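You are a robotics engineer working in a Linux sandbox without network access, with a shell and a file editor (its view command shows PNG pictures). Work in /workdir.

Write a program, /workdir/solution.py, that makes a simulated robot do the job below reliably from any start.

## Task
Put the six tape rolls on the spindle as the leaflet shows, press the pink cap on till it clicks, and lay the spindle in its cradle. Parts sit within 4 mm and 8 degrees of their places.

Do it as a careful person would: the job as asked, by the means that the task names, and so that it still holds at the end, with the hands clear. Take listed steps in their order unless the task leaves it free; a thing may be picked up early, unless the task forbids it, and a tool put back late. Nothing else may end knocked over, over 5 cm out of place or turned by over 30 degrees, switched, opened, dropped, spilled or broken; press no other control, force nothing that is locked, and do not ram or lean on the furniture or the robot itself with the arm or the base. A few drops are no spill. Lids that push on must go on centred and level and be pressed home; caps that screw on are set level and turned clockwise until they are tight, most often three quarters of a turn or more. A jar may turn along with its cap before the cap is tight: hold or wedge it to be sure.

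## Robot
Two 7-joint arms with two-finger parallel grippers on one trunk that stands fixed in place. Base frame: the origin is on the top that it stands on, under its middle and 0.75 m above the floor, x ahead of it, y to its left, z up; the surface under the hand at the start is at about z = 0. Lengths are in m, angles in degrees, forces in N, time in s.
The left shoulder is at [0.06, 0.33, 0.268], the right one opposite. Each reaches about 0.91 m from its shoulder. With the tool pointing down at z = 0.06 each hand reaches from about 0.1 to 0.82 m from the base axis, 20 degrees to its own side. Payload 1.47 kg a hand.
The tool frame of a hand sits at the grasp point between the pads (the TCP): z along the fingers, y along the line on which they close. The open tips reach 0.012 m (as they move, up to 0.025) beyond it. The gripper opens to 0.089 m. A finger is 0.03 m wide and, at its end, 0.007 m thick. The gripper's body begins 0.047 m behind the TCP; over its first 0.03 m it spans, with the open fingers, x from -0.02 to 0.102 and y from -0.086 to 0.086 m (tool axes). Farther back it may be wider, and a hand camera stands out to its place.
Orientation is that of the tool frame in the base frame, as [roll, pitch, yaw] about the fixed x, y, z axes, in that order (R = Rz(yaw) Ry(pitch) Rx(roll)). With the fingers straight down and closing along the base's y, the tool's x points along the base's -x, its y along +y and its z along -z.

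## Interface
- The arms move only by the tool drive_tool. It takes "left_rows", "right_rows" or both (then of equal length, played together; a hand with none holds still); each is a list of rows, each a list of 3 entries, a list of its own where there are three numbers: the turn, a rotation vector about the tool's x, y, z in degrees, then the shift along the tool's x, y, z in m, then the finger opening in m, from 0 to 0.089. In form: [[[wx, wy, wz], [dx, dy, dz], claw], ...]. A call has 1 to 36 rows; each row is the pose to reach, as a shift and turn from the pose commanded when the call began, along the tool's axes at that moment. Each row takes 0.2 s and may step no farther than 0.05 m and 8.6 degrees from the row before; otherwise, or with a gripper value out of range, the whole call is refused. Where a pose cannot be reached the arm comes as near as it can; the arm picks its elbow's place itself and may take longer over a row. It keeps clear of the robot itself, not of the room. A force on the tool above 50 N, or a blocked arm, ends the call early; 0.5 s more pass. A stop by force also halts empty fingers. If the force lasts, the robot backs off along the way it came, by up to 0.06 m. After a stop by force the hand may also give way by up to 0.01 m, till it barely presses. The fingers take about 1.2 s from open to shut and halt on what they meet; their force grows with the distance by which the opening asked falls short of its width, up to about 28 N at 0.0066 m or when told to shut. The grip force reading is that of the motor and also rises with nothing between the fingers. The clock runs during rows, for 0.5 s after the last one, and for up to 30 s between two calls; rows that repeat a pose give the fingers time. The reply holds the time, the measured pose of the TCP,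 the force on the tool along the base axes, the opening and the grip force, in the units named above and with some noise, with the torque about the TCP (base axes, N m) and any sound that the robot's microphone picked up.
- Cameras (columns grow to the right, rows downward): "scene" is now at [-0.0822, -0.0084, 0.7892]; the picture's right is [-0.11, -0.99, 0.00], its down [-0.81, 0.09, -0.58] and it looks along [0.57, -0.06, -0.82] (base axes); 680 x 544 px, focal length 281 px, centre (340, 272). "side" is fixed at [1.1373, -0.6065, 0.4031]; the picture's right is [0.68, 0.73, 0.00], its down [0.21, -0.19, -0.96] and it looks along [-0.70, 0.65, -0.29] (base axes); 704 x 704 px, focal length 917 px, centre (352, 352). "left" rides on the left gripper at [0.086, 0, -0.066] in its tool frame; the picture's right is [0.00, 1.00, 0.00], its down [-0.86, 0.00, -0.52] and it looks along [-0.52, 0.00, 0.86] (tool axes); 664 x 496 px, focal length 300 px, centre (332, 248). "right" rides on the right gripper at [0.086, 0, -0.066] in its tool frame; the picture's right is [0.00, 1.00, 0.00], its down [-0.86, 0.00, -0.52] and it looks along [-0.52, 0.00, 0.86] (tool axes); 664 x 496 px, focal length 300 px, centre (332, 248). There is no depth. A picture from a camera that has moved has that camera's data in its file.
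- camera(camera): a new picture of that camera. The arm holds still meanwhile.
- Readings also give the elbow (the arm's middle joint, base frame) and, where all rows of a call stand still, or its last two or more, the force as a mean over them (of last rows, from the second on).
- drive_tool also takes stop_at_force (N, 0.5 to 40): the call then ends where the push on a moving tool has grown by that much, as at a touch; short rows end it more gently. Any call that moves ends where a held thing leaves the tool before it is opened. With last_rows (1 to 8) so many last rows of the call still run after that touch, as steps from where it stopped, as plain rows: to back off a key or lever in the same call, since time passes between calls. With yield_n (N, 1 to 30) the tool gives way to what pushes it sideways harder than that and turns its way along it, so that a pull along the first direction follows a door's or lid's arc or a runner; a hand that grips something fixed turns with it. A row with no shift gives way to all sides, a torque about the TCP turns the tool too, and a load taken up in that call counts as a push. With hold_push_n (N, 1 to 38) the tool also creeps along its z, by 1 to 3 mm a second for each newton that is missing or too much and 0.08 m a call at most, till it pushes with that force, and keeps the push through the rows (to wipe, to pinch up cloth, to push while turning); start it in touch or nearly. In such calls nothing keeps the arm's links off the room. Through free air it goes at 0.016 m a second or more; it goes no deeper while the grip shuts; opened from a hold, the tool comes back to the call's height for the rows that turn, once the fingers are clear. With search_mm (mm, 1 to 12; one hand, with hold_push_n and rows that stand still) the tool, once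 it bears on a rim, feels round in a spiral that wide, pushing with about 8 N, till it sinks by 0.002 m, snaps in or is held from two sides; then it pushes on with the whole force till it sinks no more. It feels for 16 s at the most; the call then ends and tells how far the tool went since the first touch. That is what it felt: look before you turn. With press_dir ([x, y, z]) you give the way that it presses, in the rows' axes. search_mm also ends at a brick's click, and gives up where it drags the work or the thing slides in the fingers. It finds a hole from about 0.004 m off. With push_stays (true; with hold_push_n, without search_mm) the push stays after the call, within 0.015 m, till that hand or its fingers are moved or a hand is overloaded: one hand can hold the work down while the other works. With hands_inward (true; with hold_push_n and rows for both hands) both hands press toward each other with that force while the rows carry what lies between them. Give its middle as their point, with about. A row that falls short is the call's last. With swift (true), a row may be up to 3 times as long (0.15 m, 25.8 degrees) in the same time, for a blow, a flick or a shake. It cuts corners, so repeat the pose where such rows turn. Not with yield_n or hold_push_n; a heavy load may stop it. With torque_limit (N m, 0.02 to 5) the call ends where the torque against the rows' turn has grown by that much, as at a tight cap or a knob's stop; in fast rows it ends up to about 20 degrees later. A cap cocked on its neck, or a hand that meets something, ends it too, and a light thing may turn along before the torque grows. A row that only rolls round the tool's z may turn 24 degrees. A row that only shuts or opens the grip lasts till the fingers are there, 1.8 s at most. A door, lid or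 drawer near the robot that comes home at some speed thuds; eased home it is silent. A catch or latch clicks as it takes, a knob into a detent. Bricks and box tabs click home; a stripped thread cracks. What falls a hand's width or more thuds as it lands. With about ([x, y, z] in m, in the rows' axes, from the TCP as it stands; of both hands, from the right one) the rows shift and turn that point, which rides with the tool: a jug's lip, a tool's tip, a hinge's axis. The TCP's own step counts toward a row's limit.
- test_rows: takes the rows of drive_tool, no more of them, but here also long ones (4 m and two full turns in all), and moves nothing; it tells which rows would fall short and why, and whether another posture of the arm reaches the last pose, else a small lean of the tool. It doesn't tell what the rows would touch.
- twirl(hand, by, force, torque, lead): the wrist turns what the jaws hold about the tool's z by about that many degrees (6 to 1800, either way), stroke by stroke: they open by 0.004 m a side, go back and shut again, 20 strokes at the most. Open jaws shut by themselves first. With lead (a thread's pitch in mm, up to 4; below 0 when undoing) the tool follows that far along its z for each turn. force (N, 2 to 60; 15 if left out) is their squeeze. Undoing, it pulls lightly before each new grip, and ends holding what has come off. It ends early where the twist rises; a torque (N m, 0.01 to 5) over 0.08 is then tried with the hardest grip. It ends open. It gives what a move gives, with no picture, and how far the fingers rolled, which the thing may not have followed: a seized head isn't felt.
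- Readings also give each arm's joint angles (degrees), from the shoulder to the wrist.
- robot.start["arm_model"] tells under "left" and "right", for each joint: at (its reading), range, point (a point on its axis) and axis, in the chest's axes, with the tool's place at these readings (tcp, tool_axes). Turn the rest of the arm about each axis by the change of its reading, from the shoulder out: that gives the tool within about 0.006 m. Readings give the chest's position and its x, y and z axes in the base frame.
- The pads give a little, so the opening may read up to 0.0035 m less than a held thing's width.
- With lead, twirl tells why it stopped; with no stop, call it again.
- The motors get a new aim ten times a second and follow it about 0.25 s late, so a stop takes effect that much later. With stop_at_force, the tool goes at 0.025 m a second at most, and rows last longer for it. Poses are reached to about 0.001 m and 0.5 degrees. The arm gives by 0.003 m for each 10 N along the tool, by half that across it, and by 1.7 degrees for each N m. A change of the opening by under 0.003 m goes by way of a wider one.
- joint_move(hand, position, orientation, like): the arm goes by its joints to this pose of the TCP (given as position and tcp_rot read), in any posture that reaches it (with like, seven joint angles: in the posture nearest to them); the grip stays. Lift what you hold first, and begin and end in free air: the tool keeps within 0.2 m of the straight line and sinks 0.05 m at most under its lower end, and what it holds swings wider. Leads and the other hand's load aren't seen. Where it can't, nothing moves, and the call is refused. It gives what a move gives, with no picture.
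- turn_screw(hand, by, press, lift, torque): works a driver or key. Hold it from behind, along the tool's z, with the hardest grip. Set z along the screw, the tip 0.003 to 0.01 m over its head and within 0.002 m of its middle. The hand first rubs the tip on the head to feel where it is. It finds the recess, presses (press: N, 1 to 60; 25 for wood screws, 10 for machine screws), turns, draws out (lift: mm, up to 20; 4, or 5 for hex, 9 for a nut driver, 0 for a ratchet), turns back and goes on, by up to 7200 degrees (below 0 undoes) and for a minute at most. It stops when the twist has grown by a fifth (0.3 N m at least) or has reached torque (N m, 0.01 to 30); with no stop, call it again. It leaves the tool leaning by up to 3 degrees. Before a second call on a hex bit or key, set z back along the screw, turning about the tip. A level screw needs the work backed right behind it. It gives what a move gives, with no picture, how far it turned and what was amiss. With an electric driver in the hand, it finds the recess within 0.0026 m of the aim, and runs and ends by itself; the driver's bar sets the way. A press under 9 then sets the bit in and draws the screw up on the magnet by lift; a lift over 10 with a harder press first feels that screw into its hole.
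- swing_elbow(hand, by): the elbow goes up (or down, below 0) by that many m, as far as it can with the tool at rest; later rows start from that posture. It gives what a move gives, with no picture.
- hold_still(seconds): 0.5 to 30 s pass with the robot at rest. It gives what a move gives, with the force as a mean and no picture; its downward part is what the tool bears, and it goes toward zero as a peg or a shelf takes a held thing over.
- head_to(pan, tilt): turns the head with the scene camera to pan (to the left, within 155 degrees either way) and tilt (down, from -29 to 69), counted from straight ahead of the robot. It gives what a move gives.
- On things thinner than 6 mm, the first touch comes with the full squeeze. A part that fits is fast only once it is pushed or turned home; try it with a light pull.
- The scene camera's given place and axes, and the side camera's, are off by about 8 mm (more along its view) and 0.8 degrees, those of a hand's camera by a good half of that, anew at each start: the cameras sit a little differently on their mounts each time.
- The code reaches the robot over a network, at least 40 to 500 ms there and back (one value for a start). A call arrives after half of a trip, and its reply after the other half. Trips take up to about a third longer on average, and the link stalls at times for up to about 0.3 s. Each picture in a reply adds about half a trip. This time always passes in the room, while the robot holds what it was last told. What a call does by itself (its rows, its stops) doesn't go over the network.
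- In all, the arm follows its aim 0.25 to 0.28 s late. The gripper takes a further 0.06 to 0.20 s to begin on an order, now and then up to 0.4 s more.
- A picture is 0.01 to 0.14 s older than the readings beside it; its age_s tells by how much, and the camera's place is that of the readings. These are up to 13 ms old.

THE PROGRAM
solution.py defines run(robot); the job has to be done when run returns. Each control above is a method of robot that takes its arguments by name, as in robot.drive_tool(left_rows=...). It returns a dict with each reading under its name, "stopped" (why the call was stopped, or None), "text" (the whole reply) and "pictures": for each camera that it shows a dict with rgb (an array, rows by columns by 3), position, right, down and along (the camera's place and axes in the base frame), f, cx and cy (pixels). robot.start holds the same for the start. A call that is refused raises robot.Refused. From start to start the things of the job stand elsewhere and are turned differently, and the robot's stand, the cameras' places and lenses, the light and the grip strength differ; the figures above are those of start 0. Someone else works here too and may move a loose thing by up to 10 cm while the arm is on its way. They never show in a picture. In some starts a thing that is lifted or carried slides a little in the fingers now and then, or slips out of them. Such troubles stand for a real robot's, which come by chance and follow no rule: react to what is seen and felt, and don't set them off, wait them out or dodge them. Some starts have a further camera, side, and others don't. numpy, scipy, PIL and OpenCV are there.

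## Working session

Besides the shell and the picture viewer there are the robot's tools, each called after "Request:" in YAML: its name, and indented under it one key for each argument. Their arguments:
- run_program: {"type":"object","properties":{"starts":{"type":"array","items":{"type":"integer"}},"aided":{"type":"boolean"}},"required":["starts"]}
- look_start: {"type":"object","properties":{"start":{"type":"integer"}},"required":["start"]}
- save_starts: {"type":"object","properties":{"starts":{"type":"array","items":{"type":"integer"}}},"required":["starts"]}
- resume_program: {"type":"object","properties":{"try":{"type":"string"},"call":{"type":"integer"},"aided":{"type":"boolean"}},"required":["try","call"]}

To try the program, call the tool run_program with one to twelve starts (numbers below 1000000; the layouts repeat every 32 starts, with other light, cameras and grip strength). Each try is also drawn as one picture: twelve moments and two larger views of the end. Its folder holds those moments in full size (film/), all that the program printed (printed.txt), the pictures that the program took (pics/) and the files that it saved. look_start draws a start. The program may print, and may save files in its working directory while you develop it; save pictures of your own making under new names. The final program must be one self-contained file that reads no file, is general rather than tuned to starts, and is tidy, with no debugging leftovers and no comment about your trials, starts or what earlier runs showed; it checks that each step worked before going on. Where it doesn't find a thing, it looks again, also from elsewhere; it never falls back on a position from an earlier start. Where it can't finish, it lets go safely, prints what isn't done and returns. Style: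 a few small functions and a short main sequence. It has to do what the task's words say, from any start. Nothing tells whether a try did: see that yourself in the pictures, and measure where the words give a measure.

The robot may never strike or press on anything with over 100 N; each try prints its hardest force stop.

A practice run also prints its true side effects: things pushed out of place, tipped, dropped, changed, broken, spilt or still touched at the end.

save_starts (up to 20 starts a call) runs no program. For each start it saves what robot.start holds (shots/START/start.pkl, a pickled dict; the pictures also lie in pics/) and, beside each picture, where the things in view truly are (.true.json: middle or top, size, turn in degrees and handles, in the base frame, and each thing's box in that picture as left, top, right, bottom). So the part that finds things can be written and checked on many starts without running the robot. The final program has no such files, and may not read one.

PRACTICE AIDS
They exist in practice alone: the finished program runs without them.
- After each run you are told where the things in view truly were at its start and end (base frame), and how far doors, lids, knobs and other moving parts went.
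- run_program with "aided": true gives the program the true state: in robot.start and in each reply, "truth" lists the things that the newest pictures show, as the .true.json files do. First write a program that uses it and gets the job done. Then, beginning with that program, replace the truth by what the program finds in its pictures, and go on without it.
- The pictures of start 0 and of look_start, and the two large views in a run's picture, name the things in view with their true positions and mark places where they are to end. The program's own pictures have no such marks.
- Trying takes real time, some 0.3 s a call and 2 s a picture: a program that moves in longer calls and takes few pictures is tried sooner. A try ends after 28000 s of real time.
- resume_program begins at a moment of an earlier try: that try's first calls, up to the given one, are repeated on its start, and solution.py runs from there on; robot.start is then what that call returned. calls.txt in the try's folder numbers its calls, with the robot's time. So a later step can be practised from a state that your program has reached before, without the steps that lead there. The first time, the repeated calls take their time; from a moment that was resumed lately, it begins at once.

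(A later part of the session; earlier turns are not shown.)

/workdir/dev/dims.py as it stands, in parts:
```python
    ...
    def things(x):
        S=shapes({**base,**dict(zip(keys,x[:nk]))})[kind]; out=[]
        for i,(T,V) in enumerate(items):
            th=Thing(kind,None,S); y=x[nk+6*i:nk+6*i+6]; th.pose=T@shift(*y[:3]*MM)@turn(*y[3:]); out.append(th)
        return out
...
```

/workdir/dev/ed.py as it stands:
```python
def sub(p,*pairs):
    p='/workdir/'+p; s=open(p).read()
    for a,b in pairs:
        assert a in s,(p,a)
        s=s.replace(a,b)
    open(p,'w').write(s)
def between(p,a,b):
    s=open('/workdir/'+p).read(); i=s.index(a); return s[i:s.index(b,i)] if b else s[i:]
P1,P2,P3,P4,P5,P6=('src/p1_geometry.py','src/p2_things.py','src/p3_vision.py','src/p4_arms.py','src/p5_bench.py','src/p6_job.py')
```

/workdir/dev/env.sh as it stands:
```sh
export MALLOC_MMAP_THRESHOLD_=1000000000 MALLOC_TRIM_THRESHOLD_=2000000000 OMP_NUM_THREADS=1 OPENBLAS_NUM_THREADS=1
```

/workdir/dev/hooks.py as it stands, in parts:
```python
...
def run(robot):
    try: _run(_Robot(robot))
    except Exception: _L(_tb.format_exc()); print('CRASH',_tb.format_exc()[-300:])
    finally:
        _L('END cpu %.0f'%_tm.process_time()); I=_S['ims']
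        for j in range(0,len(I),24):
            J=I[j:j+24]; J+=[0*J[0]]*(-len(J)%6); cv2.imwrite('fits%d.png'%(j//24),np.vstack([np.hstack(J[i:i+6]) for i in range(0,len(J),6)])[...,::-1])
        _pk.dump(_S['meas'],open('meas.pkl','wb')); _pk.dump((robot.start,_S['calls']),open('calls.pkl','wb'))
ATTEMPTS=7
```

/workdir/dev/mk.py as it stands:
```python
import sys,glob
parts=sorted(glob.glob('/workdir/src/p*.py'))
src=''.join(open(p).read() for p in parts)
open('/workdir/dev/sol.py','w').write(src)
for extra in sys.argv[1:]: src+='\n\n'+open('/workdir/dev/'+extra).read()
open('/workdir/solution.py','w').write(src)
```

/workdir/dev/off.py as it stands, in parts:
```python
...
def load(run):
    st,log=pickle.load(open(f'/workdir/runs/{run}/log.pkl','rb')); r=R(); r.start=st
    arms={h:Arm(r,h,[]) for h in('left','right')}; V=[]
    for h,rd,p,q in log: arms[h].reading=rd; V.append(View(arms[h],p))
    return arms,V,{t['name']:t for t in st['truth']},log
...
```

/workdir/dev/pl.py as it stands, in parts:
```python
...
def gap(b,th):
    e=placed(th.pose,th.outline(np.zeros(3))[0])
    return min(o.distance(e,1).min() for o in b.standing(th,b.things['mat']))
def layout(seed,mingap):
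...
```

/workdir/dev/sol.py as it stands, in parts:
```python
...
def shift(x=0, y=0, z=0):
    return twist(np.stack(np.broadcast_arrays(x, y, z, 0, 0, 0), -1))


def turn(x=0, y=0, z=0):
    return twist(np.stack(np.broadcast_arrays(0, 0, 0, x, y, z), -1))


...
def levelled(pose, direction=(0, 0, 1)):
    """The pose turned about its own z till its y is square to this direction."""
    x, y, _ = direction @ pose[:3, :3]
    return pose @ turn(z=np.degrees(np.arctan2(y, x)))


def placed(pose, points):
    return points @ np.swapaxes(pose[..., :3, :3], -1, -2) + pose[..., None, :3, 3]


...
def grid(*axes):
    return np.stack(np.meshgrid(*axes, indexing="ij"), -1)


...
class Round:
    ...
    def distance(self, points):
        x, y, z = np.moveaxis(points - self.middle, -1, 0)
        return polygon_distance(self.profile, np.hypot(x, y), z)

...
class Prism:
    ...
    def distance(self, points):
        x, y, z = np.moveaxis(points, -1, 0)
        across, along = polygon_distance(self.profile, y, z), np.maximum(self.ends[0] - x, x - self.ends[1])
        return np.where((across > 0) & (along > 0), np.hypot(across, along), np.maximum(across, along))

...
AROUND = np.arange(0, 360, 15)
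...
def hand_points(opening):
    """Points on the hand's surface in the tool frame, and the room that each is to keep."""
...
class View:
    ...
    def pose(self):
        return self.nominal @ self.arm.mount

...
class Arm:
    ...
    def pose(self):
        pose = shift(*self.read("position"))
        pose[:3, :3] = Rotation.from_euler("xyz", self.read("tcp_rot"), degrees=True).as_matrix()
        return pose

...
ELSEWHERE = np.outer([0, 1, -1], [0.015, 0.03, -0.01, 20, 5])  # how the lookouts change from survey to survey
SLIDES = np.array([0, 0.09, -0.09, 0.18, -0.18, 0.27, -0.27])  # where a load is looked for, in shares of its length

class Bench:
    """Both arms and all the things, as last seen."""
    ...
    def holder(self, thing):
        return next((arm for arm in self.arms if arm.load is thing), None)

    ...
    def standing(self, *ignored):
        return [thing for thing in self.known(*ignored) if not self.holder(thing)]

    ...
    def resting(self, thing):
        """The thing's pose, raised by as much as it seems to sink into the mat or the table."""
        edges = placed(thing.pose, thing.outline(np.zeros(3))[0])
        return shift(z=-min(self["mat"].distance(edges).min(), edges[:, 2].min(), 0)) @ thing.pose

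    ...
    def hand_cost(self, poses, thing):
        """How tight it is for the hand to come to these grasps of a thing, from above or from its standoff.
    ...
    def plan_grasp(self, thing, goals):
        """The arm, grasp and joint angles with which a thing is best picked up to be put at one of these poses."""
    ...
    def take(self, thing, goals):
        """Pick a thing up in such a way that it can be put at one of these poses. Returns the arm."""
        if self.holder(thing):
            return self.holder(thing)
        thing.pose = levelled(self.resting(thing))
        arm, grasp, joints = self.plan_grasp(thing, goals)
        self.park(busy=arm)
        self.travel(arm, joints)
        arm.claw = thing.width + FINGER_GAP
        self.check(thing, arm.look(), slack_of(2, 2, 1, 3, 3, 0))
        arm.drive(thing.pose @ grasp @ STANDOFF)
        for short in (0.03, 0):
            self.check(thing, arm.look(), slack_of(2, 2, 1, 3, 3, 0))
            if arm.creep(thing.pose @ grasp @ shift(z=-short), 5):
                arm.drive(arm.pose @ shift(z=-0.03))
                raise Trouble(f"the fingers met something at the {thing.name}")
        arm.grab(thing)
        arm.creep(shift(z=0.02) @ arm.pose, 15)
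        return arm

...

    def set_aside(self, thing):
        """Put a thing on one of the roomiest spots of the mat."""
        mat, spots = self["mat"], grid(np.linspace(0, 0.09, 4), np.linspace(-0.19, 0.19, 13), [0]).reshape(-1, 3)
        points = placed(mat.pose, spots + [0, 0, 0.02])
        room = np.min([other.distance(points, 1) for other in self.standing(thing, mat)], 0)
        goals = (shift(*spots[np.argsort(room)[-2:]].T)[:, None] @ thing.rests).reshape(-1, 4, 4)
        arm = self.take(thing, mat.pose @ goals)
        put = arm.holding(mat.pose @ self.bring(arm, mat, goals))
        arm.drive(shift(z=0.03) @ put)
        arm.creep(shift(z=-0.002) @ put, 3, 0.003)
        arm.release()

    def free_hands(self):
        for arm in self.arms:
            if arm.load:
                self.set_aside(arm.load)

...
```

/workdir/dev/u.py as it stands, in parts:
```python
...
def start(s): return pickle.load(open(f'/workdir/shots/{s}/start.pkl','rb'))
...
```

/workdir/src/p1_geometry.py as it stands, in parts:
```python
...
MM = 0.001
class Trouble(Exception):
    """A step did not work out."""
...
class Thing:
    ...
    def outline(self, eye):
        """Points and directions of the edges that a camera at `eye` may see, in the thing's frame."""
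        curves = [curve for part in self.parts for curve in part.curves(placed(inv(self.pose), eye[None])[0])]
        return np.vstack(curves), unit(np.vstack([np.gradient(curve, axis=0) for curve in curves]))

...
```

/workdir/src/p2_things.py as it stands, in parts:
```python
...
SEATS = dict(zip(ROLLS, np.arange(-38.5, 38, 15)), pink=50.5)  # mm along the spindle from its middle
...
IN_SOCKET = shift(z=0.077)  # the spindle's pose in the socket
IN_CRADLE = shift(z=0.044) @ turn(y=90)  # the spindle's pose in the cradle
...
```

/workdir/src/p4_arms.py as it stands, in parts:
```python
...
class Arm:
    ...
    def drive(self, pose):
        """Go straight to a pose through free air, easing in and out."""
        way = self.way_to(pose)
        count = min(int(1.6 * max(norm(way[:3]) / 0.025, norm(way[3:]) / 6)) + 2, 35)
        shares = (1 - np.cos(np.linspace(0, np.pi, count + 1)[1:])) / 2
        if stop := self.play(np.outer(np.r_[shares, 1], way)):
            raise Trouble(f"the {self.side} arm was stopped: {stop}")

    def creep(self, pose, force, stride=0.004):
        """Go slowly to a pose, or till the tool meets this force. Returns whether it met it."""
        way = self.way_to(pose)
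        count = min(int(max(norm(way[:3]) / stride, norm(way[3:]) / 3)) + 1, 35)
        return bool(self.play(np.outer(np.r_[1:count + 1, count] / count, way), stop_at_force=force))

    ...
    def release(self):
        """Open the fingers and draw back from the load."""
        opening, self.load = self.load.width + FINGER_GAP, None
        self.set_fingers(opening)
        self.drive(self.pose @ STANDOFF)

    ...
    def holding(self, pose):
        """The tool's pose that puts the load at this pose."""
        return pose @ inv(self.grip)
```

```bash
cd /workdir/dev; . ./env.sh; cat pl.py; cat > s26.py <<'E'
from sol import *
import pickle,time
np.set_printoptions(suppress=True,linewidth=200,precision=2)
class R: Refused=KeyError
R.start=pickle.load(open('/workdir/shots/26/start.pkl','rb'))
def scene():
    b=Bench(R); by={t.name:t for t in b.things.values()}
    for name,vs,p0,slack,others,p1,s,t in pickle.load(open('/workdir/runs/022_start26/meas.pkl','rb')):
        if len(vs)==1: break
        by[name].pose=p1
        for n,p in others:
            if n=='socket': by[n].pose=p
    b.things['mat'].pose=b.things['socket'].pose@shift(x=.06)
    return b
if __name__=='__main__':
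    b=scene(); thing=b['orange']; mat=b['mat']
    spots=grid(np.linspace(0, 0.09, 4), np.linspace(-0.19, 0.19, 13), [0]).reshape(-1, 3)
    points = placed(mat.pose, spots + [0, 0, 0.02])
    room = np.min([other.distance(points, 1) for other in b.standing(thing, mat)], 0)
    o=np.argsort(room)[::-1]; print(points[o[:8]],room[o[:8]])
    goals = (shift(*spots[o[:2]].T)[:, None] @ thing.rests).reshape(-1, 4, 4)
    thing.pose=levelled(b.resting(thing)); arm,grasp,j=b.plan_grasp(thing,mat.pose@goals); print(arm.side,grasp)
    G=(goals[:,None]@turn(z=AROUND)).reshape(-1,4,4)
    for dz in(0,.0005,.001,.002):
        puts=mat.pose@G@shift(z=-dz)@grasp; print(dz,np.isfinite(b.hand_cost(puts,thing)).sum(),(placed(puts[0],hand_points(thing.width)[0])[:,2].min()-mat.pose[2,3]-.008)*1e3)
E
python3 s26.py
```

```text
# offline planner test on random layouts
import os; os.environ['OMP_NUM_THREADS']=os.environ['OPENBLAS_NUM_THREADS']='1'
from sol import *
import pickle,sys,time
np.set_printoptions(suppress=True,linewidth=200,precision=3)
class R: pass
def bench_of(s=0):
    r=R(); r.start=pickle.load(open(f'/workdir/shots/{s}/start.pkl','rb')); return Bench(r)
def drop(b,th,x,y,ori):
    th.pose=shift(x,y,0)@ori; th.pose=b.resting(th)
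    for _ in range(4): th.pose=b.resting(th)
def gap(b,th):
    e=placed(th.pose,th.outline(np.zeros(3))[0])
    return min(o.distance(e,1).min() for o in b.standing(th,b.things['mat']))
def layout(seed,mingap):
    g=np.random.default_rng(seed); b=bench_of(g.integers(22)); T=b.things; y0=g.choice([-.04,.06,.01,-.09])
    T['mat'].pose=shift(.45,y0,0); T['socket'].pose=T['mat'].pose@shift(x=-.06)
    T['leaflet'].pose=shift(g.uniform(.17,.195)+.0965,y0+g.uniform(-.08,.08),0)@turn(z=90+g.uniform(-4,4))
    for k in('cradle','spindle',*SEATS):
        for _ in range(1000):
            ori=turn(z=g.uniform(0,360))
            if k=='spindle' and g.random()<.4: ori=ori@turn(y=94)
            drop(b,T[k],g.uniform(.3,.63),y0+g.uniform(-.33,.33),ori)
            if gap(b,T[k])>mingap: break
    return b
def step(b,k,base,goals,out):
    th=b[k]; th.pose=levelled(b.resting(th)); g=gap(b,th)
    try:
        arm,grasp,j=b.plan_grasp(th,b[base].pose@goals); out.append((k,arm.side[0]))
    except Trouble as e: print('   FAIL',k,th.pose[:3,3],'tilt %.0f'%np.degrees(np.arccos(th.pose[2,2])),'gap %.3f'%g,{o.name:round(float(o.distance(th.pose[None,:3,3],1)[0]),3) for o in b.standing(th,b.things['mat']) if o.distance(th.pose[None,:3,3],1)[0]<.08},'cradle',b['cradle'].pose[:3,3],'socket',b['socket'].pose[:2,3],flush=True)
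    th.pose=b[base].pose@goals[0]
if __name__=='__main__':
  for seed in range(int(sys.argv[1]),int(sys.argv[2])):
    b=layout(seed,float(sys.argv[3])); t=time.time(); out=[]
    for c in SEATS:
        if norm((b[c].pose-b['socket'].pose)[:2,3])<.06: b[c].pose=shift(.6,.45,.008)
    step(b,'spindle','socket',IN_SOCKET[None],out)
    for c in ROLLS:
        step(b,c,'spindle',shift(z=max(SEATS[c]+1,11)*MM)@EITHER_SIDE_UP,out); b[c].pose=b['spindle'].pose@shift(z=SEATS[c]*MM)
    step(b,'pink','spindle',shift(z=SEATS['pink']*MM)@EITHER_SIDE_UP,out)
    b.things['rack'].pose=b['spindle'].pose
    for k in('spindle',*SEATS): b.things[k].pose=None
    step(b,'rack','cradle',shift(z=-MM)@turn(z=[0,180])@IN_CRADLE,out)
    print(seed,''.join(o[1] for o in out),'%.0fs'%(time.time()-t),flush=True)
[[0.51 0.19 0.02]
 [0.48 0.19 0.02]
 [0.48 0.16 0.02]
 [0.45 0.35 0.02]
 [0.51 0.16 0.02]
 [0.48 0.13 0.02]
 [0.51 0.22 0.02]
 [0.54 0.22 0.02]] [0.08 0.08 0.07 0.07 0.07 0.07 0.06 0.06]
left [[ 0.26  0.97  0.   -0.  ]
 [ 0.97 -0.26 -0.    0.  ]
 [ 0.    0.   -1.    0.02]
 [ 0.    0.    0.    1.  ]]
0 48 1.5999999999999954
0.0005 48 1.099999999999995
0.001 0 0.5999999999999946
0.002 0 -0.4000000000000054
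```

```bash
cd /workdir/dev; . ./env.sh; python3 - <<'E'
from ed import *
sub(P5,(between(P5,'    def set_aside','    def free_hands'),'''    def set_aside(self, thing):
        """Bring a thing to just above one of the roomiest spots of the mat, and lower it till it touches."""
        mat, goals = self["mat"], (shift(*SPOTS.T)[:, None] @ thing.rests).reshape(-1, 4, 4)
        edges = placed(mat.pose @ goals, thing.outline(np.zeros(3))[0][::10])
        room = np.min([other.distance(edges, 0.1) for other in self.standing(thing, mat)], (0, 2))
        goals = goals[np.argsort(-room)[:len(goals) // 4]]
        arm = self.take(thing, mat.pose @ goals[:6])
        put = arm.holding(mat.pose @ self.bring(arm, mat, goals))
        arm.drive(shift(z=0.025) @ put)
        arm.creep(shift(z=-HOVER - 0.003) @ put, 3, 0.003)
        arm.release()

'''),
('''            return self.holder(thing)
        thing.pose = levelled''','''            return self.holder(thing)
        self.free_hands()
        thing.pose = levelled'''),
('''SLIDES = np''','''HOVER = 0.01  # from how high above the mat a thing is set down by touch
SPOTS = grid(np.linspace(0, 0.09, 4), np.linspace(-0.19, 0.19, 13), [HOVER]).reshape(-1, 3)  # in the mat's frame
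SLIDES = np'''))
E
python3 mk.py hooks.py; awk 'length>120{print FILENAME": "FNR": "length}' ../src/p*.py
cat > sa.py <<'E'
# offline: set_aside planning with perturbed grips, on the true layouts
from pl import *
import s26
class Done(Exception): pass
def trial(b,key,g,amp,base=None,goals=None):
    th=b[key]; p0=th.pose; info={}
    def take(thing,G):
        thing.pose=levelled(b.resting(thing)); arm,grasp,j=b.plan_grasp(thing,G if goals is None else base.pose@goals)
        arm.load=thing; arm.grip=shift(*(g.uniform(-1,1,3)*amp[:3]*MM))@inv(grasp); arm.grip=shift(*arm.grip[:3,3])@turn(y=g.uniform(-1,1)*amp[3])@shift(*-arm.grip[:3,3])@arm.grip
        arm.reading={**arm.reading,arm.side+'_gripper_width':thing.width}; info['arm']=arm; return arm
    b.take=take; b.park=lambda busy=None:None; b.travel=lambda *a:None
    br=Bench.bring
    def bring(arm,m,G): info['goal']=br(b,arm,m,G); raise Done
    b.bring=bring; t=time.time()
    try: b.set_aside(th)
    except Done: th.pose=b['mat'].pose@info['goal']; print(key,info['arm'].side[0],th.pose[:3,3],'tilt %.0f'%np.degrees(np.arccos(th.pose[2,2].clip(-1,1))),'gap %.3f'%gap(b,th),'%.0fs'%(time.time()-t),flush=True)
    except Trouble as e: print(key,'FAIL',e,flush=True)
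    th.pose=p0
    for a in b.arms: a.load=None
g=np.random.default_rng(int(sys.argv[1]))
if sys.argv[1]=='0':
    b=s26.scene()
    for _ in range(3): trial(b,'orange',g,np.array([3,0,6,10]))
for seed in range(int(sys.argv[1]),int(sys.argv[2])):
    b=layout(seed,.025); T=b.things
    trial(b,list(SEATS)[seed%7],g,np.array([3,0,6,10]))
    trial(b,'spindle',g,np.array([10,0,10,10]),T['socket'],IN_SOCKET[None])
    for k in('spindle',*SEATS): T[k].pose=None
    T['rack'].pose=T['socket'].pose@IN_SOCKET
    trial(b,'rack',g,np.array([15,0,6,10]),T['cradle'],shift(z=-MM)@turn(z=[0,180])@IN_CRADLE)
E
(timeout 500 python3 sa.py 0 5 > a.txt & timeout 500 python3 sa.py 5 11 > b.txt; wait); cat a.txt b.txt
```

```text
orange l [0.48 0.13 0.03] tilt 0 gap 0.043 11s
orange l [0.48 0.13 0.03] tilt 0 gap 0.043 12s
orange l [0.48 0.13 0.03] tilt 0 gap 0.043 12s
red r [0.48 0.04 0.03] tilt 0 gap 0.055 14s
spindle l [0.45 0.14 0.08] tilt 0 gap 0.067 11s
rack l [0.45 0.2  0.04] tilt 90 gap 0.082 5s
orange l [0.45 0.07 0.03] tilt 0 gap 0.047 15s
spindle l [ 0.48 -0.09  0.03] tilt 95 gap 0.042 8s
rack l [ 0.48 -0.12  0.04] tilt 90 gap 0.095 5s
yellow l [ 0.45 -0.    0.03] tilt 0 gap 0.047 13s
spindle l [0.51 0.09 0.03] tilt 95 gap 0.043 9s
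rack r [0.54 0.16 0.04] tilt 90 gap 0.104 6s
green r [ 0.45 -0.1   0.03] tilt 0 gap 0.047 12s
spindle l [0.45 0.06 0.08] tilt 0 gap 0.040 10s
rack r [0.48 0.09 0.04] tilt 90 gap 0.095 4s
blue r [ 0.45 -0.28  0.03] tilt 0 gap 0.042 11s
spindle l [0.51 0.1  0.08] tilt 0 gap 0.014 7s
rack l [ 0.54 -0.18  0.04] tilt 90 gap 0.104 4s
purple r [0.45 0.04 0.03] tilt 0 gap 0.080 13s
spindle l [ 0.45 -0.15  0.08] tilt 0 gap 0.032 8s
rack l [0.48 0.1  0.04] tilt 90 gap 0.116 5s
pink r [ 0.45 -0.18  0.02] tilt 0 gap 0.040 12s
spindle r [ 0.48 -0.18  0.08] tilt 0 gap 0.030 9s
rack l [ 0.45 -0.12  0.04] tilt 90 gap 0.089 5s
red l [0.45 0.14 0.03] tilt 0 gap 0.059 11s
spindle r [ 0.45 -0.09  0.08] tilt 0 gap 0.072 7s
rack r [ 0.45 -0.15  0.04] tilt 90 gap 0.105 4s
orange l [0.48 0.09 0.03] tilt 0 gap 0.055 13s
spindle l [0.45 0.12 0.08] tilt 0 gap 0.038 8s
rack r [ 0.54 -0.07  0.04] tilt 90 gap 0.101 5s
yellow r [ 0.45 -0.22  0.03] tilt 0 gap 0.040 13s
spindle r [ 0.51 -0.28  0.08] tilt 0 gap 0.055 6s
rack l [ 0.48 -0.22  0.04] tilt 90 gap 0.095 4s
green l [ 0.51 -0.03  0.03] tilt 0 gap 0.069 10s
spindle r [ 0.48 -0.12  0.08] tilt 0 gap 0.057 7s
rack l [0.54 0.01 0.04] tilt 90 gap 0.104 4s
```

```bash
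cd /workdir/dev; cat > inject2.py <<'E'
ATTEMPTS=20
_bring=Bench.bring; _LEFT={'spindle':3,'green roll':3,'pink cap':3,'loaded spindle':3,'mat':1}
def _br(s,arm,base,goals):
    key='mat' if base.name=='mat' else arm.load.name
    if _LEFT.get(key,0)>0:
        _LEFT[key]-=1; raise Trouble('INJECTED '+key)
    return _bring(s,arm,base,goals)
Bench.bring=_br
E
sed -i "s/ _pk.dump((robot.start,_S\['calls'\]),open('calls.pkl','wb'))/ _pk.dump((robot.start,_S['calls']),open('calls.pkl','wb'))/" hooks.py; python3 mk.py hooks.py; df -h /workdir | tail -1
```

```text
/dev/vda        252G  3.0G   79G   4% /
```

Request:
run_program:
  starts: [26,58]
  aided: true

```text
start 26: the program ran to its end; ended at 736 s after 339 calls; force stops 0; side effects: none; picture: runs/024_start26/film.png
truly, at the start (base frame, m): wooden cradle middle [0.426, 0.036, 0.036], turned 175.0 degrees; tape spindle middle [0.608, -0.015, 0.067], turned 12.0 degrees; red tape roll middle [0.528, 0.309, 0.016], turned -81.0 degrees; orange tape roll middle [0.433, 0.165, 0.016], turned 20.0 degrees; yellow tape roll middle [0.525, 0.443, 0.008], turned -146.0 degrees; green tape roll middle [0.458, -0.129, 0.008], turned 49.0 degrees; blue tape roll middle [0.398, 0.248, 0.016], turned -105.0 degrees; purple tape roll middle [0.593, 0.131, 0.013], turned 156.0 degrees; end cap middle [0.595, 0.4, 0.009], turned 110.0 degrees; rack leaflet middle [0.193, 0.029, 0.133], turned 93.0 degrees; tape board middle [0.45, 0.16, 0.012], turned 90.0 degrees
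truly, at the end (base frame, m): wooden cradle middle [0.426, 0.036, 0.036], turned 175.0 degrees; tape spindle middle [0.425, 0.037, 0.052], turned 85.0 degrees; red tape roll middle [0.464, 0.033, 0.051], turned -95.0 degrees; orange tape roll middle [0.447, 0.035, 0.051], turned 85.0 degrees; yellow tape roll middle [0.432, 0.036, 0.051], turned -95.0 degrees; green tape roll middle [0.417, 0.037, 0.051], turned 85.0 degrees; blue tape roll middle [0.402, 0.038, 0.051], turned -95.0 degrees; purple tape roll middle [0.387, 0.04, 0.051], turned -95.0 degrees; end cap middle [0.376, 0.041, 0.052], turned -95.0 degrees; tape board middle [0.45, 0.16, 0.012], turned 90.0 degrees

start 58: the program ran to its end; ended at 726 s after 335 calls; force stops 0; side effects: none; picture: runs/024_start58/film.png
truly, at the start (base frame, m): wooden cradle middle [0.426, 0.036, 0.036], turned 175.0 degrees; tape spindle middle [0.608, -0.015, 0.067], turned 12.0 degrees; red tape roll middle [0.528, 0.309, 0.016], turned -81.0 degrees; orange tape roll middle [0.433, 0.165, 0.016], turned 20.0 degrees; yellow tape roll middle [0.525, 0.443, 0.008], turned -146.0 degrees; green tape roll middle [0.458, -0.129, 0.008], turned 49.0 degrees; blue tape roll middle [0.398, 0.248, 0.016], turned -105.0 degrees; purple tape roll middle [0.593, 0.131, 0.013], turned 156.0 degrees; end cap middle [0.595, 0.4, 0.009], turned 110.0 degrees; rack leaflet middle [0.193, 0.029, 0.133], turned 93.0 degrees; tape board middle [0.45, 0.16, 0.012], turned 90.0 degrees
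truly, at the end (base frame, m): wooden cradle middle [0.426, 0.036, 0.036], turned 175.0 degrees; tape spindle middle [0.426, 0.035, 0.052], turned 85.0 degrees; red tape roll middle [0.464, 0.032, 0.051], turned 85.0 degrees; orange tape roll middle [0.448, 0.033, 0.051], turned 85.0 degrees; yellow tape roll middle [0.433, 0.035, 0.051], turned -95.0 degrees; green tape roll middle [0.418, 0.036, 0.051], turned 85.0 degrees; blue tape roll middle [0.403, 0.037, 0.051], turned -96.0 degrees; purple tape roll middle [0.387, 0.039, 0.051], turned -95.0 degrees; end cap middle [0.376, 0.04, 0.052], turned -95.0 degrees; tape board middle [0.45, 0.16, 0.012], turned 90.0 degrees
```

```bash
cd /workdir/dev; python3 mk.py hooks.py inject2.py; tail -3 ../solution.py
```

```text
        _LEFT[key]-=1; raise Trouble('INJECTED '+key)
    return _bring(s,arm,base,goals)
Bench.bring=_br
```

Request:
run_program:
  starts: [90,102,59]
  aided: true

```text
start 90: the program ran to its end; ended at 1523 s after 722 calls; force stops 0; side effects: none; picture: runs/025_start90/film.png
truly, at the start (base frame, m): wooden cradle middle [0.426, 0.036, 0.036], turned 175.0 degrees; tape spindle middle [0.608, -0.015, 0.067], turned 12.0 degrees; red tape roll middle [0.528, 0.309, 0.016], turned -81.0 degrees; orange tape roll middle [0.433, 0.165, 0.016], turned 20.0 degrees; yellow tape roll middle [0.525, 0.443, 0.008], turned -147.0 degrees; green tape roll middle [0.458, -0.129, 0.008], turned 49.0 degrees; blue tape roll middle [0.398, 0.248, 0.016], turned -105.0 degrees; purple tape roll middle [0.593, 0.131, 0.013], turned 156.0 degrees; end cap middle [0.595, 0.4, 0.009], turned 110.0 degrees; rack leaflet middle [0.193, 0.029, 0.133], turned 93.0 degrees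; tape board middle [0.45, 0.16, 0.012], turned 90.0 degrees
truly, at the end (base frame, m): wooden cradle middle [0.426, 0.036, 0.036], turned 175.0 degrees; tape spindle middle [0.426, 0.036, 0.052], turned 85.0 degrees; red tape roll middle [0.464, 0.032, 0.051], turned -95.0 degrees; orange tape roll middle [0.448, 0.034, 0.051], turned 87.0 degrees; yellow tape roll middle [0.433, 0.036, 0.051], turned -95.0 degrees; green tape roll middle [0.418, 0.037, 0.051], turned -95.0 degrees; blue tape roll middle [0.402, 0.038, 0.051], turned -95.0 degrees; purple tape roll middle [0.387, 0.039, 0.051], turned -95.0 degrees; end cap middle [0.376, 0.04, 0.052], turned 85.0 degrees; tape board middle [0.45, 0.16, 0.012], turned 90.0 degrees
Setback: INJECTED mat.
Setback: INJECTED spindle.
Setback: INJECTED spindle.
Setback: INJECTED spindle.
Setback: INJECTED green roll.
Setback: INJECTED green roll.
Setback: INJECTED green roll.
Setback: INJECTED pink cap.
Setback: INJECTED pink cap.
Setback: INJECTED pink cap.
Setback: INJECTED loaded spindle.
Setback: INJECTED loaded spindle.
Setback: INJECTED loaded spindle.

start 102: the program ran to its end; ended at 1503 s after 757 calls; force stops 0; side effects: none; picture: runs/025_start102/film.png
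truly, at the start (base frame, m): wooden cradle middle [0.391, -0.197, 0.036], turned -152.0 degrees; tape spindle middle [0.35, 0.268, 0.075], turned 4.0 degrees; red tape roll middle [0.526, 0.189, 0.016], turned -47.0 degrees; orange tape roll middle [0.317, 0.184, 0.015], turned 145.0 degrees; yellow tape roll middle [0.577, 0.281, 0.016], turned 64.0 degrees; green tape roll middle [0.557, -0.291, 0.008], turned 178.0 degrees; blue tape roll middle [0.492, -0.053, 0.016], turned 0.0 degrees; purple tape roll middle [0.352, 0.091, 0.016], turned 48.0 degrees; end cap middle [0.472, 0.044, 0.012], turned 1.0 degrees; tape board middle [0.45, 0.06, 0.012], turned 90.0 degrees; rack leaflet middle [0.175, 0.06, 0.133], turned 90.0 degrees
truly, at the end (base frame, m): wooden cradle middle [0.391, -0.197, 0.036], turned -152.0 degrees; tape spindle middle [0.392, -0.197, 0.052], turned 118.0 degrees; red tape roll middle [0.358, -0.215, 0.051], turned 118.0 degrees; orange tape roll middle [0.371, -0.208, 0.051], turned 118.0 degrees; yellow tape roll middle [0.384, -0.201, 0.051], turned -62.0 degrees; green tape roll middle [0.397, -0.194, 0.051], turned 118.0 degrees; blue tape roll middle [0.412, -0.186, 0.051], turned -61.0 degrees; purple tape roll middle [0.425, -0.179, 0.051], turned -61.0 degrees; end cap middle [0.436, -0.173, 0.052], turned 118.0 degrees; tape board middle [0.45, 0.06, 0.012], turned 90.0 degrees
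Setback: INJECTED mat.
Setback: INJECTED spindle.
Setback: INJECTED spindle.
Setback: INJECTED spindle.
Setback: the spindle is not in the fingers.
Setback: INJECTED green roll.
Setback: INJECTED green roll.
Setback: INJECTED green roll.
Setback: INJECTED pink cap.
Setback: INJECTED pink cap.
Setback: INJECTED pink cap.
Setback: INJECTED loaded spindle.
Setback: INJECTED loaded spindle.
Setback: INJECTED loaded spindle.

start 59: the program ran to its end; ended at 1382 s after 682 calls; force stops 0; side effects: none; picture: runs/025_start59/film.png
truly, at the start (base frame, m): wooden cradle middle [0.551, 0.065, 0.036], turned -58.0 degrees; tape spindle middle [0.504, 0.346, 0.067], turned -40.0 degrees; red tape roll middle [0.605, 0.182, 0.008], turned 154.0 degrees; orange tape roll middle [0.316, 0.067, 0.015], turned 172.0 degrees; yellow tape roll middle [0.404, 0.237, 0.016], turned -57.0 degrees; green tape roll middle [0.438, -0.171, 0.016], turned 35.0 degrees; blue tape roll middle [0.565, -0.067, 0.016], turned -124.0 degrees; purple tape roll middle [0.315, 0.278, 0.014], turned -135.0 degrees; end cap middle [0.601, 0.3, 0.004], turned 23.0 degrees; tape board middle [0.45, 0.06, 0.012], turned 90.0 degrees; rack leaflet middle [0.174, 0.011, 0.133], turned 92.0 degrees
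truly, at the end (base frame, m): wooden cradle middle [0.551, 0.065, 0.036], turned -58.0 degrees; tape spindle middle [0.551, 0.065, 0.052], turned 33.0 degrees; red tape roll middle [0.571, 0.033, 0.051], turned -147.0 degrees; orange tape roll middle [0.563, 0.046, 0.051], turned -147.0 degrees; yellow tape roll middle [0.555, 0.059, 0.051], turned -147.0 degrees; green tape roll middle [0.546, 0.072, 0.051], turned 32.0 degrees; blue tape roll middle [0.538, 0.085, 0.051], turned -147.0 degrees; purple tape roll middle [0.53, 0.098, 0.051], turned 33.0 degrees; end cap middle [0.524, 0.108, 0.052], turned 33.0 degrees; tape board middle [0.45, 0.06, 0.012], turned 90.0 degrees
Setback: INJECTED spindle.
Setback: INJECTED spindle.
Setback: INJECTED spindle.
Setback: INJECTED mat.
Setback: INJECTED green roll.
Setback: INJECTED green roll.
Setback: INJECTED green roll.
Setback: INJECTED pink cap.
Setback: INJECTED pink cap.
Setback: INJECTED pink cap.
Setback: INJECTED loaded spindle.
Setback: INJECTED loaded spindle.
Setback: INJECTED loaded spindle.
```

```bash
cd /workdir/dev && . ./env.sh && python3 st.py 024 025 | grep -v INJECTED; grep -B12 -m1 'TROUBLE the spindle is not in' ../runs/025_start102/dev.log | cut -c1-150; grep -hE "stop_at_force': 3\}" ../runs/02[45]_*/dev.log | cut -c1-190 | sed 's/q \[.*\]//' 
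```

```text
024_start26 END cpu 194 leaflet 34 y 665 
024_start58 END cpu 202 leaflet 39 y 668 
025_start102 END cpu 494 leaflet 23 y 601 {'lay_down': 2}
      [stand_spindle] TROUBLE the spindle is not in the fingers
025_start59 END cpu 442 leaflet 24 y 626 
025_start90 END cpu 491 leaflet 36 y 538 
cradle1 17 median 0.73 lowest [0.62, 0.64, 0.66, 0.67, 0.68, 0.71, 0.71, 0.72]
cradleN 45 median 0.82 lowest [0.74, 0.77, 0.78, 0.79, 0.79, 0.8, 0.8, 0.8]
leafletN 45 median 0.54 lowest [0.43, 0.43, 0.44, 0.45, 0.47, 0.47, 0.47, 0.47]
loaded spindle1 51 median 0.69 lowest [0.54, 0.57, 0.57, 0.59, 0.59, 0.6, 0.6, 0.6]
pink cap1 39 median 0.83 lowest [0.62, 0.7, 0.75, 0.75, 0.78, 0.78, 0.8, 0.8]
pink capN 27 median 0.87 lowest [0.75, 0.77, 0.77, 0.77, 0.8, 0.83, 0.83, 0.84]
roll1 231 median 0.84 lowest [0.6, 0.62, 0.62, 0.64, 0.66, 0.67, 0.67, 0.69]
rollN 140 median 0.86 lowest [0.1, 0.11, 0.11, 0.24, 0.33, 0.38, 0.38, 0.41]
socket1 5 median 0.8 lowest [0.77, 0.78, 0.8, 0.83, 0.84]
spindle1 145 median 0.73 lowest [0.44, 0.5, 0.5, 0.55, 0.55, 0.56, 0.58, 0.59]
spindleN 26 median 0.74 lowest [0.66, 0.67, 0.67, 0.69, 0.7, 0.7, 0.7, 0.71]
  #200 425.1 r drive  [449.    0.1 168.1] w44.4 F [ 0.3 -0.7 -0.1] q [ 37  11   4 113  -1  56 -64]  y378 L106  
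    M1 spindle sup 0.79 col 0.92 moved [ 0.3 -0.1 -0.2] [ 0. -0. -0.] err [-0.1  0.9 -0.8] tilt 0.3/0
  #203 429.5 r drive {'stop_at_force': 5} [450.2  -0.7 137.3] w43.9 F [ 0.5 -0.9 -0.1] q [ 36  14   4 115  -1  51 -64]  y371 L106  
    M1 spindle sup 0.75 col 0.85 moved [-0.2  0.2 -0. ] [ 0. -0.  0.] err [-0.4  0.9 -0.8] tilt 0.3/0
  #206 433.9 r drive {'stop_at_force': 5} [449.7  -0.3 108.4] w43.9 F [0.1 0.  0.3] q [ 36  16   4 117  -2  47 -64]  y364 L106  
  #207 435.3 r drive  [449.7  -0.4 108.4] w28.4 F [0.6 0.5 0.1] q [ 36  16   4 117  -2  47 -64]  y364 L106  
  #208 437.3 r drive {'stop_at_force': 15} [449.5   0.4 128.1] w28.4 F [ 0.3  0.  -0.8] q [ 36  15   4 116  -2  50 -64]  y369 L106  
  #209 440.1 r drive  [450.5   0.3 194.3] w28.4 F [ 0.1 -0.1  0.1] q [ 36  10   5 110  -1  60 -64]  y383 L105  
  #210 442.3 r joint  [390.4  61.3 194. ] w28.4 F [ 0.3 -0.5  0.5] q [ 49  10   0 111   0  59   4] dq0 y360 L124  
    M1 spindle sup 0.76 col 0.51 moved [-0.6  0.3 -0. ] [0.2 0.2 0. ] err [ 0.3  0.5 -1.2] tilt 0.5/1
    M1 socket sup 0.77 col 0.93 moved [ 0.2 -0.  -0. ] [ 0.  0. -0.]
  #213 447.9 r drive {'stop_at_force': 6} [391.8  61.6 148.3] w10.0 F [-0.6  0.2 -0.7] q [ 49  13   1 115   0  52   5]  y349 L124 stopped in row 14 (r
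TROUBLE the spindle is not in the fingers
  #64 138.6 l drive {'stop_at_force': 3} [480.2 130.4  32.3] w44.4 F [ 0.1  0.5 -0.2]   y397 L54 stopped in row 14 (left hand): touch 
  #64 140.3 l drive {'stop_at_force': 3} [478.8 129.5  33.9] w45.4 F [-0.1 -0.2  1.3]   y397 L53 stopped in row 14 (left hand): touch 
  #87 174.2 l drive {'stop_at_force': 3} [448.9 155.4  32.3] w45.4 F [ 0.5  0.2 -0.2]   y410 L40 stopped in row 14 (left hand): touch 
  #150 308.1 l drive {'stop_at_force': 3} [447.  214.2 107.2] w28.8 F [ 1.  -1.   1.3]   y440 L47 stopped in row 14 (left hand): touch 
  #192 400.9 l drive {'stop_at_force': 3} [449.1  -2.8 108.9] w28.4 F [ 0.4 -0.5 -0.4]   y362 L56 stopped in row 14 (left hand): touch 
  #426 871.3 r drive {'stop_at_force': 3} [ 509.6 -129.2   31.7] w44.5 F [-0.3 -0.6 -0.6]   y393 L88 stopped in row 14 (right hand): touch 
  #599 1204.8 l drive {'stop_at_force': 3} [450.4 220.4  35.7] w42.1 F [-0.7  0.7  0.1]   y422 L40 stopped in row 14 (left hand): touch 
  #716 1421.2 r drive {'stop_at_force': 3} [540.2 -29.2  40.7] w44.8 F [ 1.  -0.6 -0.1]   y322 L78 stopped in row 14 (right hand): touch 
  #152 315.0 l drive {'stop_at_force': 3} [449.4 123.4 108.3] w28.4 F [ 0.3 -0.4  0.2]   y418 L53 stopped in row 14 (left hand): touch 
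  #355 728.8 r drive {'stop_at_force': 3} [ 450.2 -128.7   31.8] w44.2 F [-0.2  1.   0.7]   y398 L64 stopped in row 14 (right hand): touch 
  #530 1082.9 l drive {'stop_at_force': 3} [448.4 -68.7  38.2] w40.6 F [-1.1 -0.6 -0.6]   y323 L56 stopped in row 14 (left hand): touch 
  #648 1304.5 r drive {'stop_at_force': 3} [ 453.4 -130.2   42. ] w45.4 F [-0.4  1.   0.3]   y391 L58 stopped in row 14 (right hand): touch 
  #87 181.1 l drive {'stop_at_force': 3} [480.1 128.2  32.4] w44.7 F [ 0.1 -0.4  0.2]   y397 L52 stopped in row 14 (left hand): touch 
  #150 344.0 l drive {'stop_at_force': 3} [540.9  96.6 108.7] w28.5 F [-0.8 -0.4  0.3]   y392 L56 stopped in row 14 (left hand): touch 
  #192 445.9 l drive {'stop_at_force': 3} [540.4  32.4 107.7] w28.8 F [-1.4  0.1  0.3]   y364 L58 stopped in row 14 (left hand): touch 
  #394 863.5 l drive {'stop_at_force': 3} [510.9 223.3  32.8] w44.3 F [0.5 0.4 0.9]   y397 L65 stopped in row 14 (left hand): touch 
  #568 1213.7 l drive {'stop_at_force': 3} [482.8 318.7  36.3] w41.7 F [-0.5  0.3 -0.3]   y443 L49 stopped in row 14 (left hand): touch 
  #686 1447.3 r drive {'stop_at_force': 3} [541.8 218.3  40.3] w45.1 F [0.3 0.3 1.3]   y324 L58 stopped in row 14 (right hand): touch 
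```

```bash
cd /workdir/dev; python3 mk.py hooks.py; tail -1 ../solution.py; grep -nE ' y6[2-9][0-9] ' ../runs/024_*/dev.log ../runs/025_*/dev.log | cut -c1-70; rm -f ../runs/025_*/calls.pkl
```

```text
ATTEMPTS=7
../runs/024_start26/dev.log:1:  #1 1.3 l drive  [224.8 320.7 293.9] w8
../runs/024_start58/dev.log:1:  #1 1.2 l drive  [323.2 331.6 362.9] w8
../runs/025_start59/dev.log:1:  #1 1.2 l drive  [358.7 292.5 345.1] w8
```

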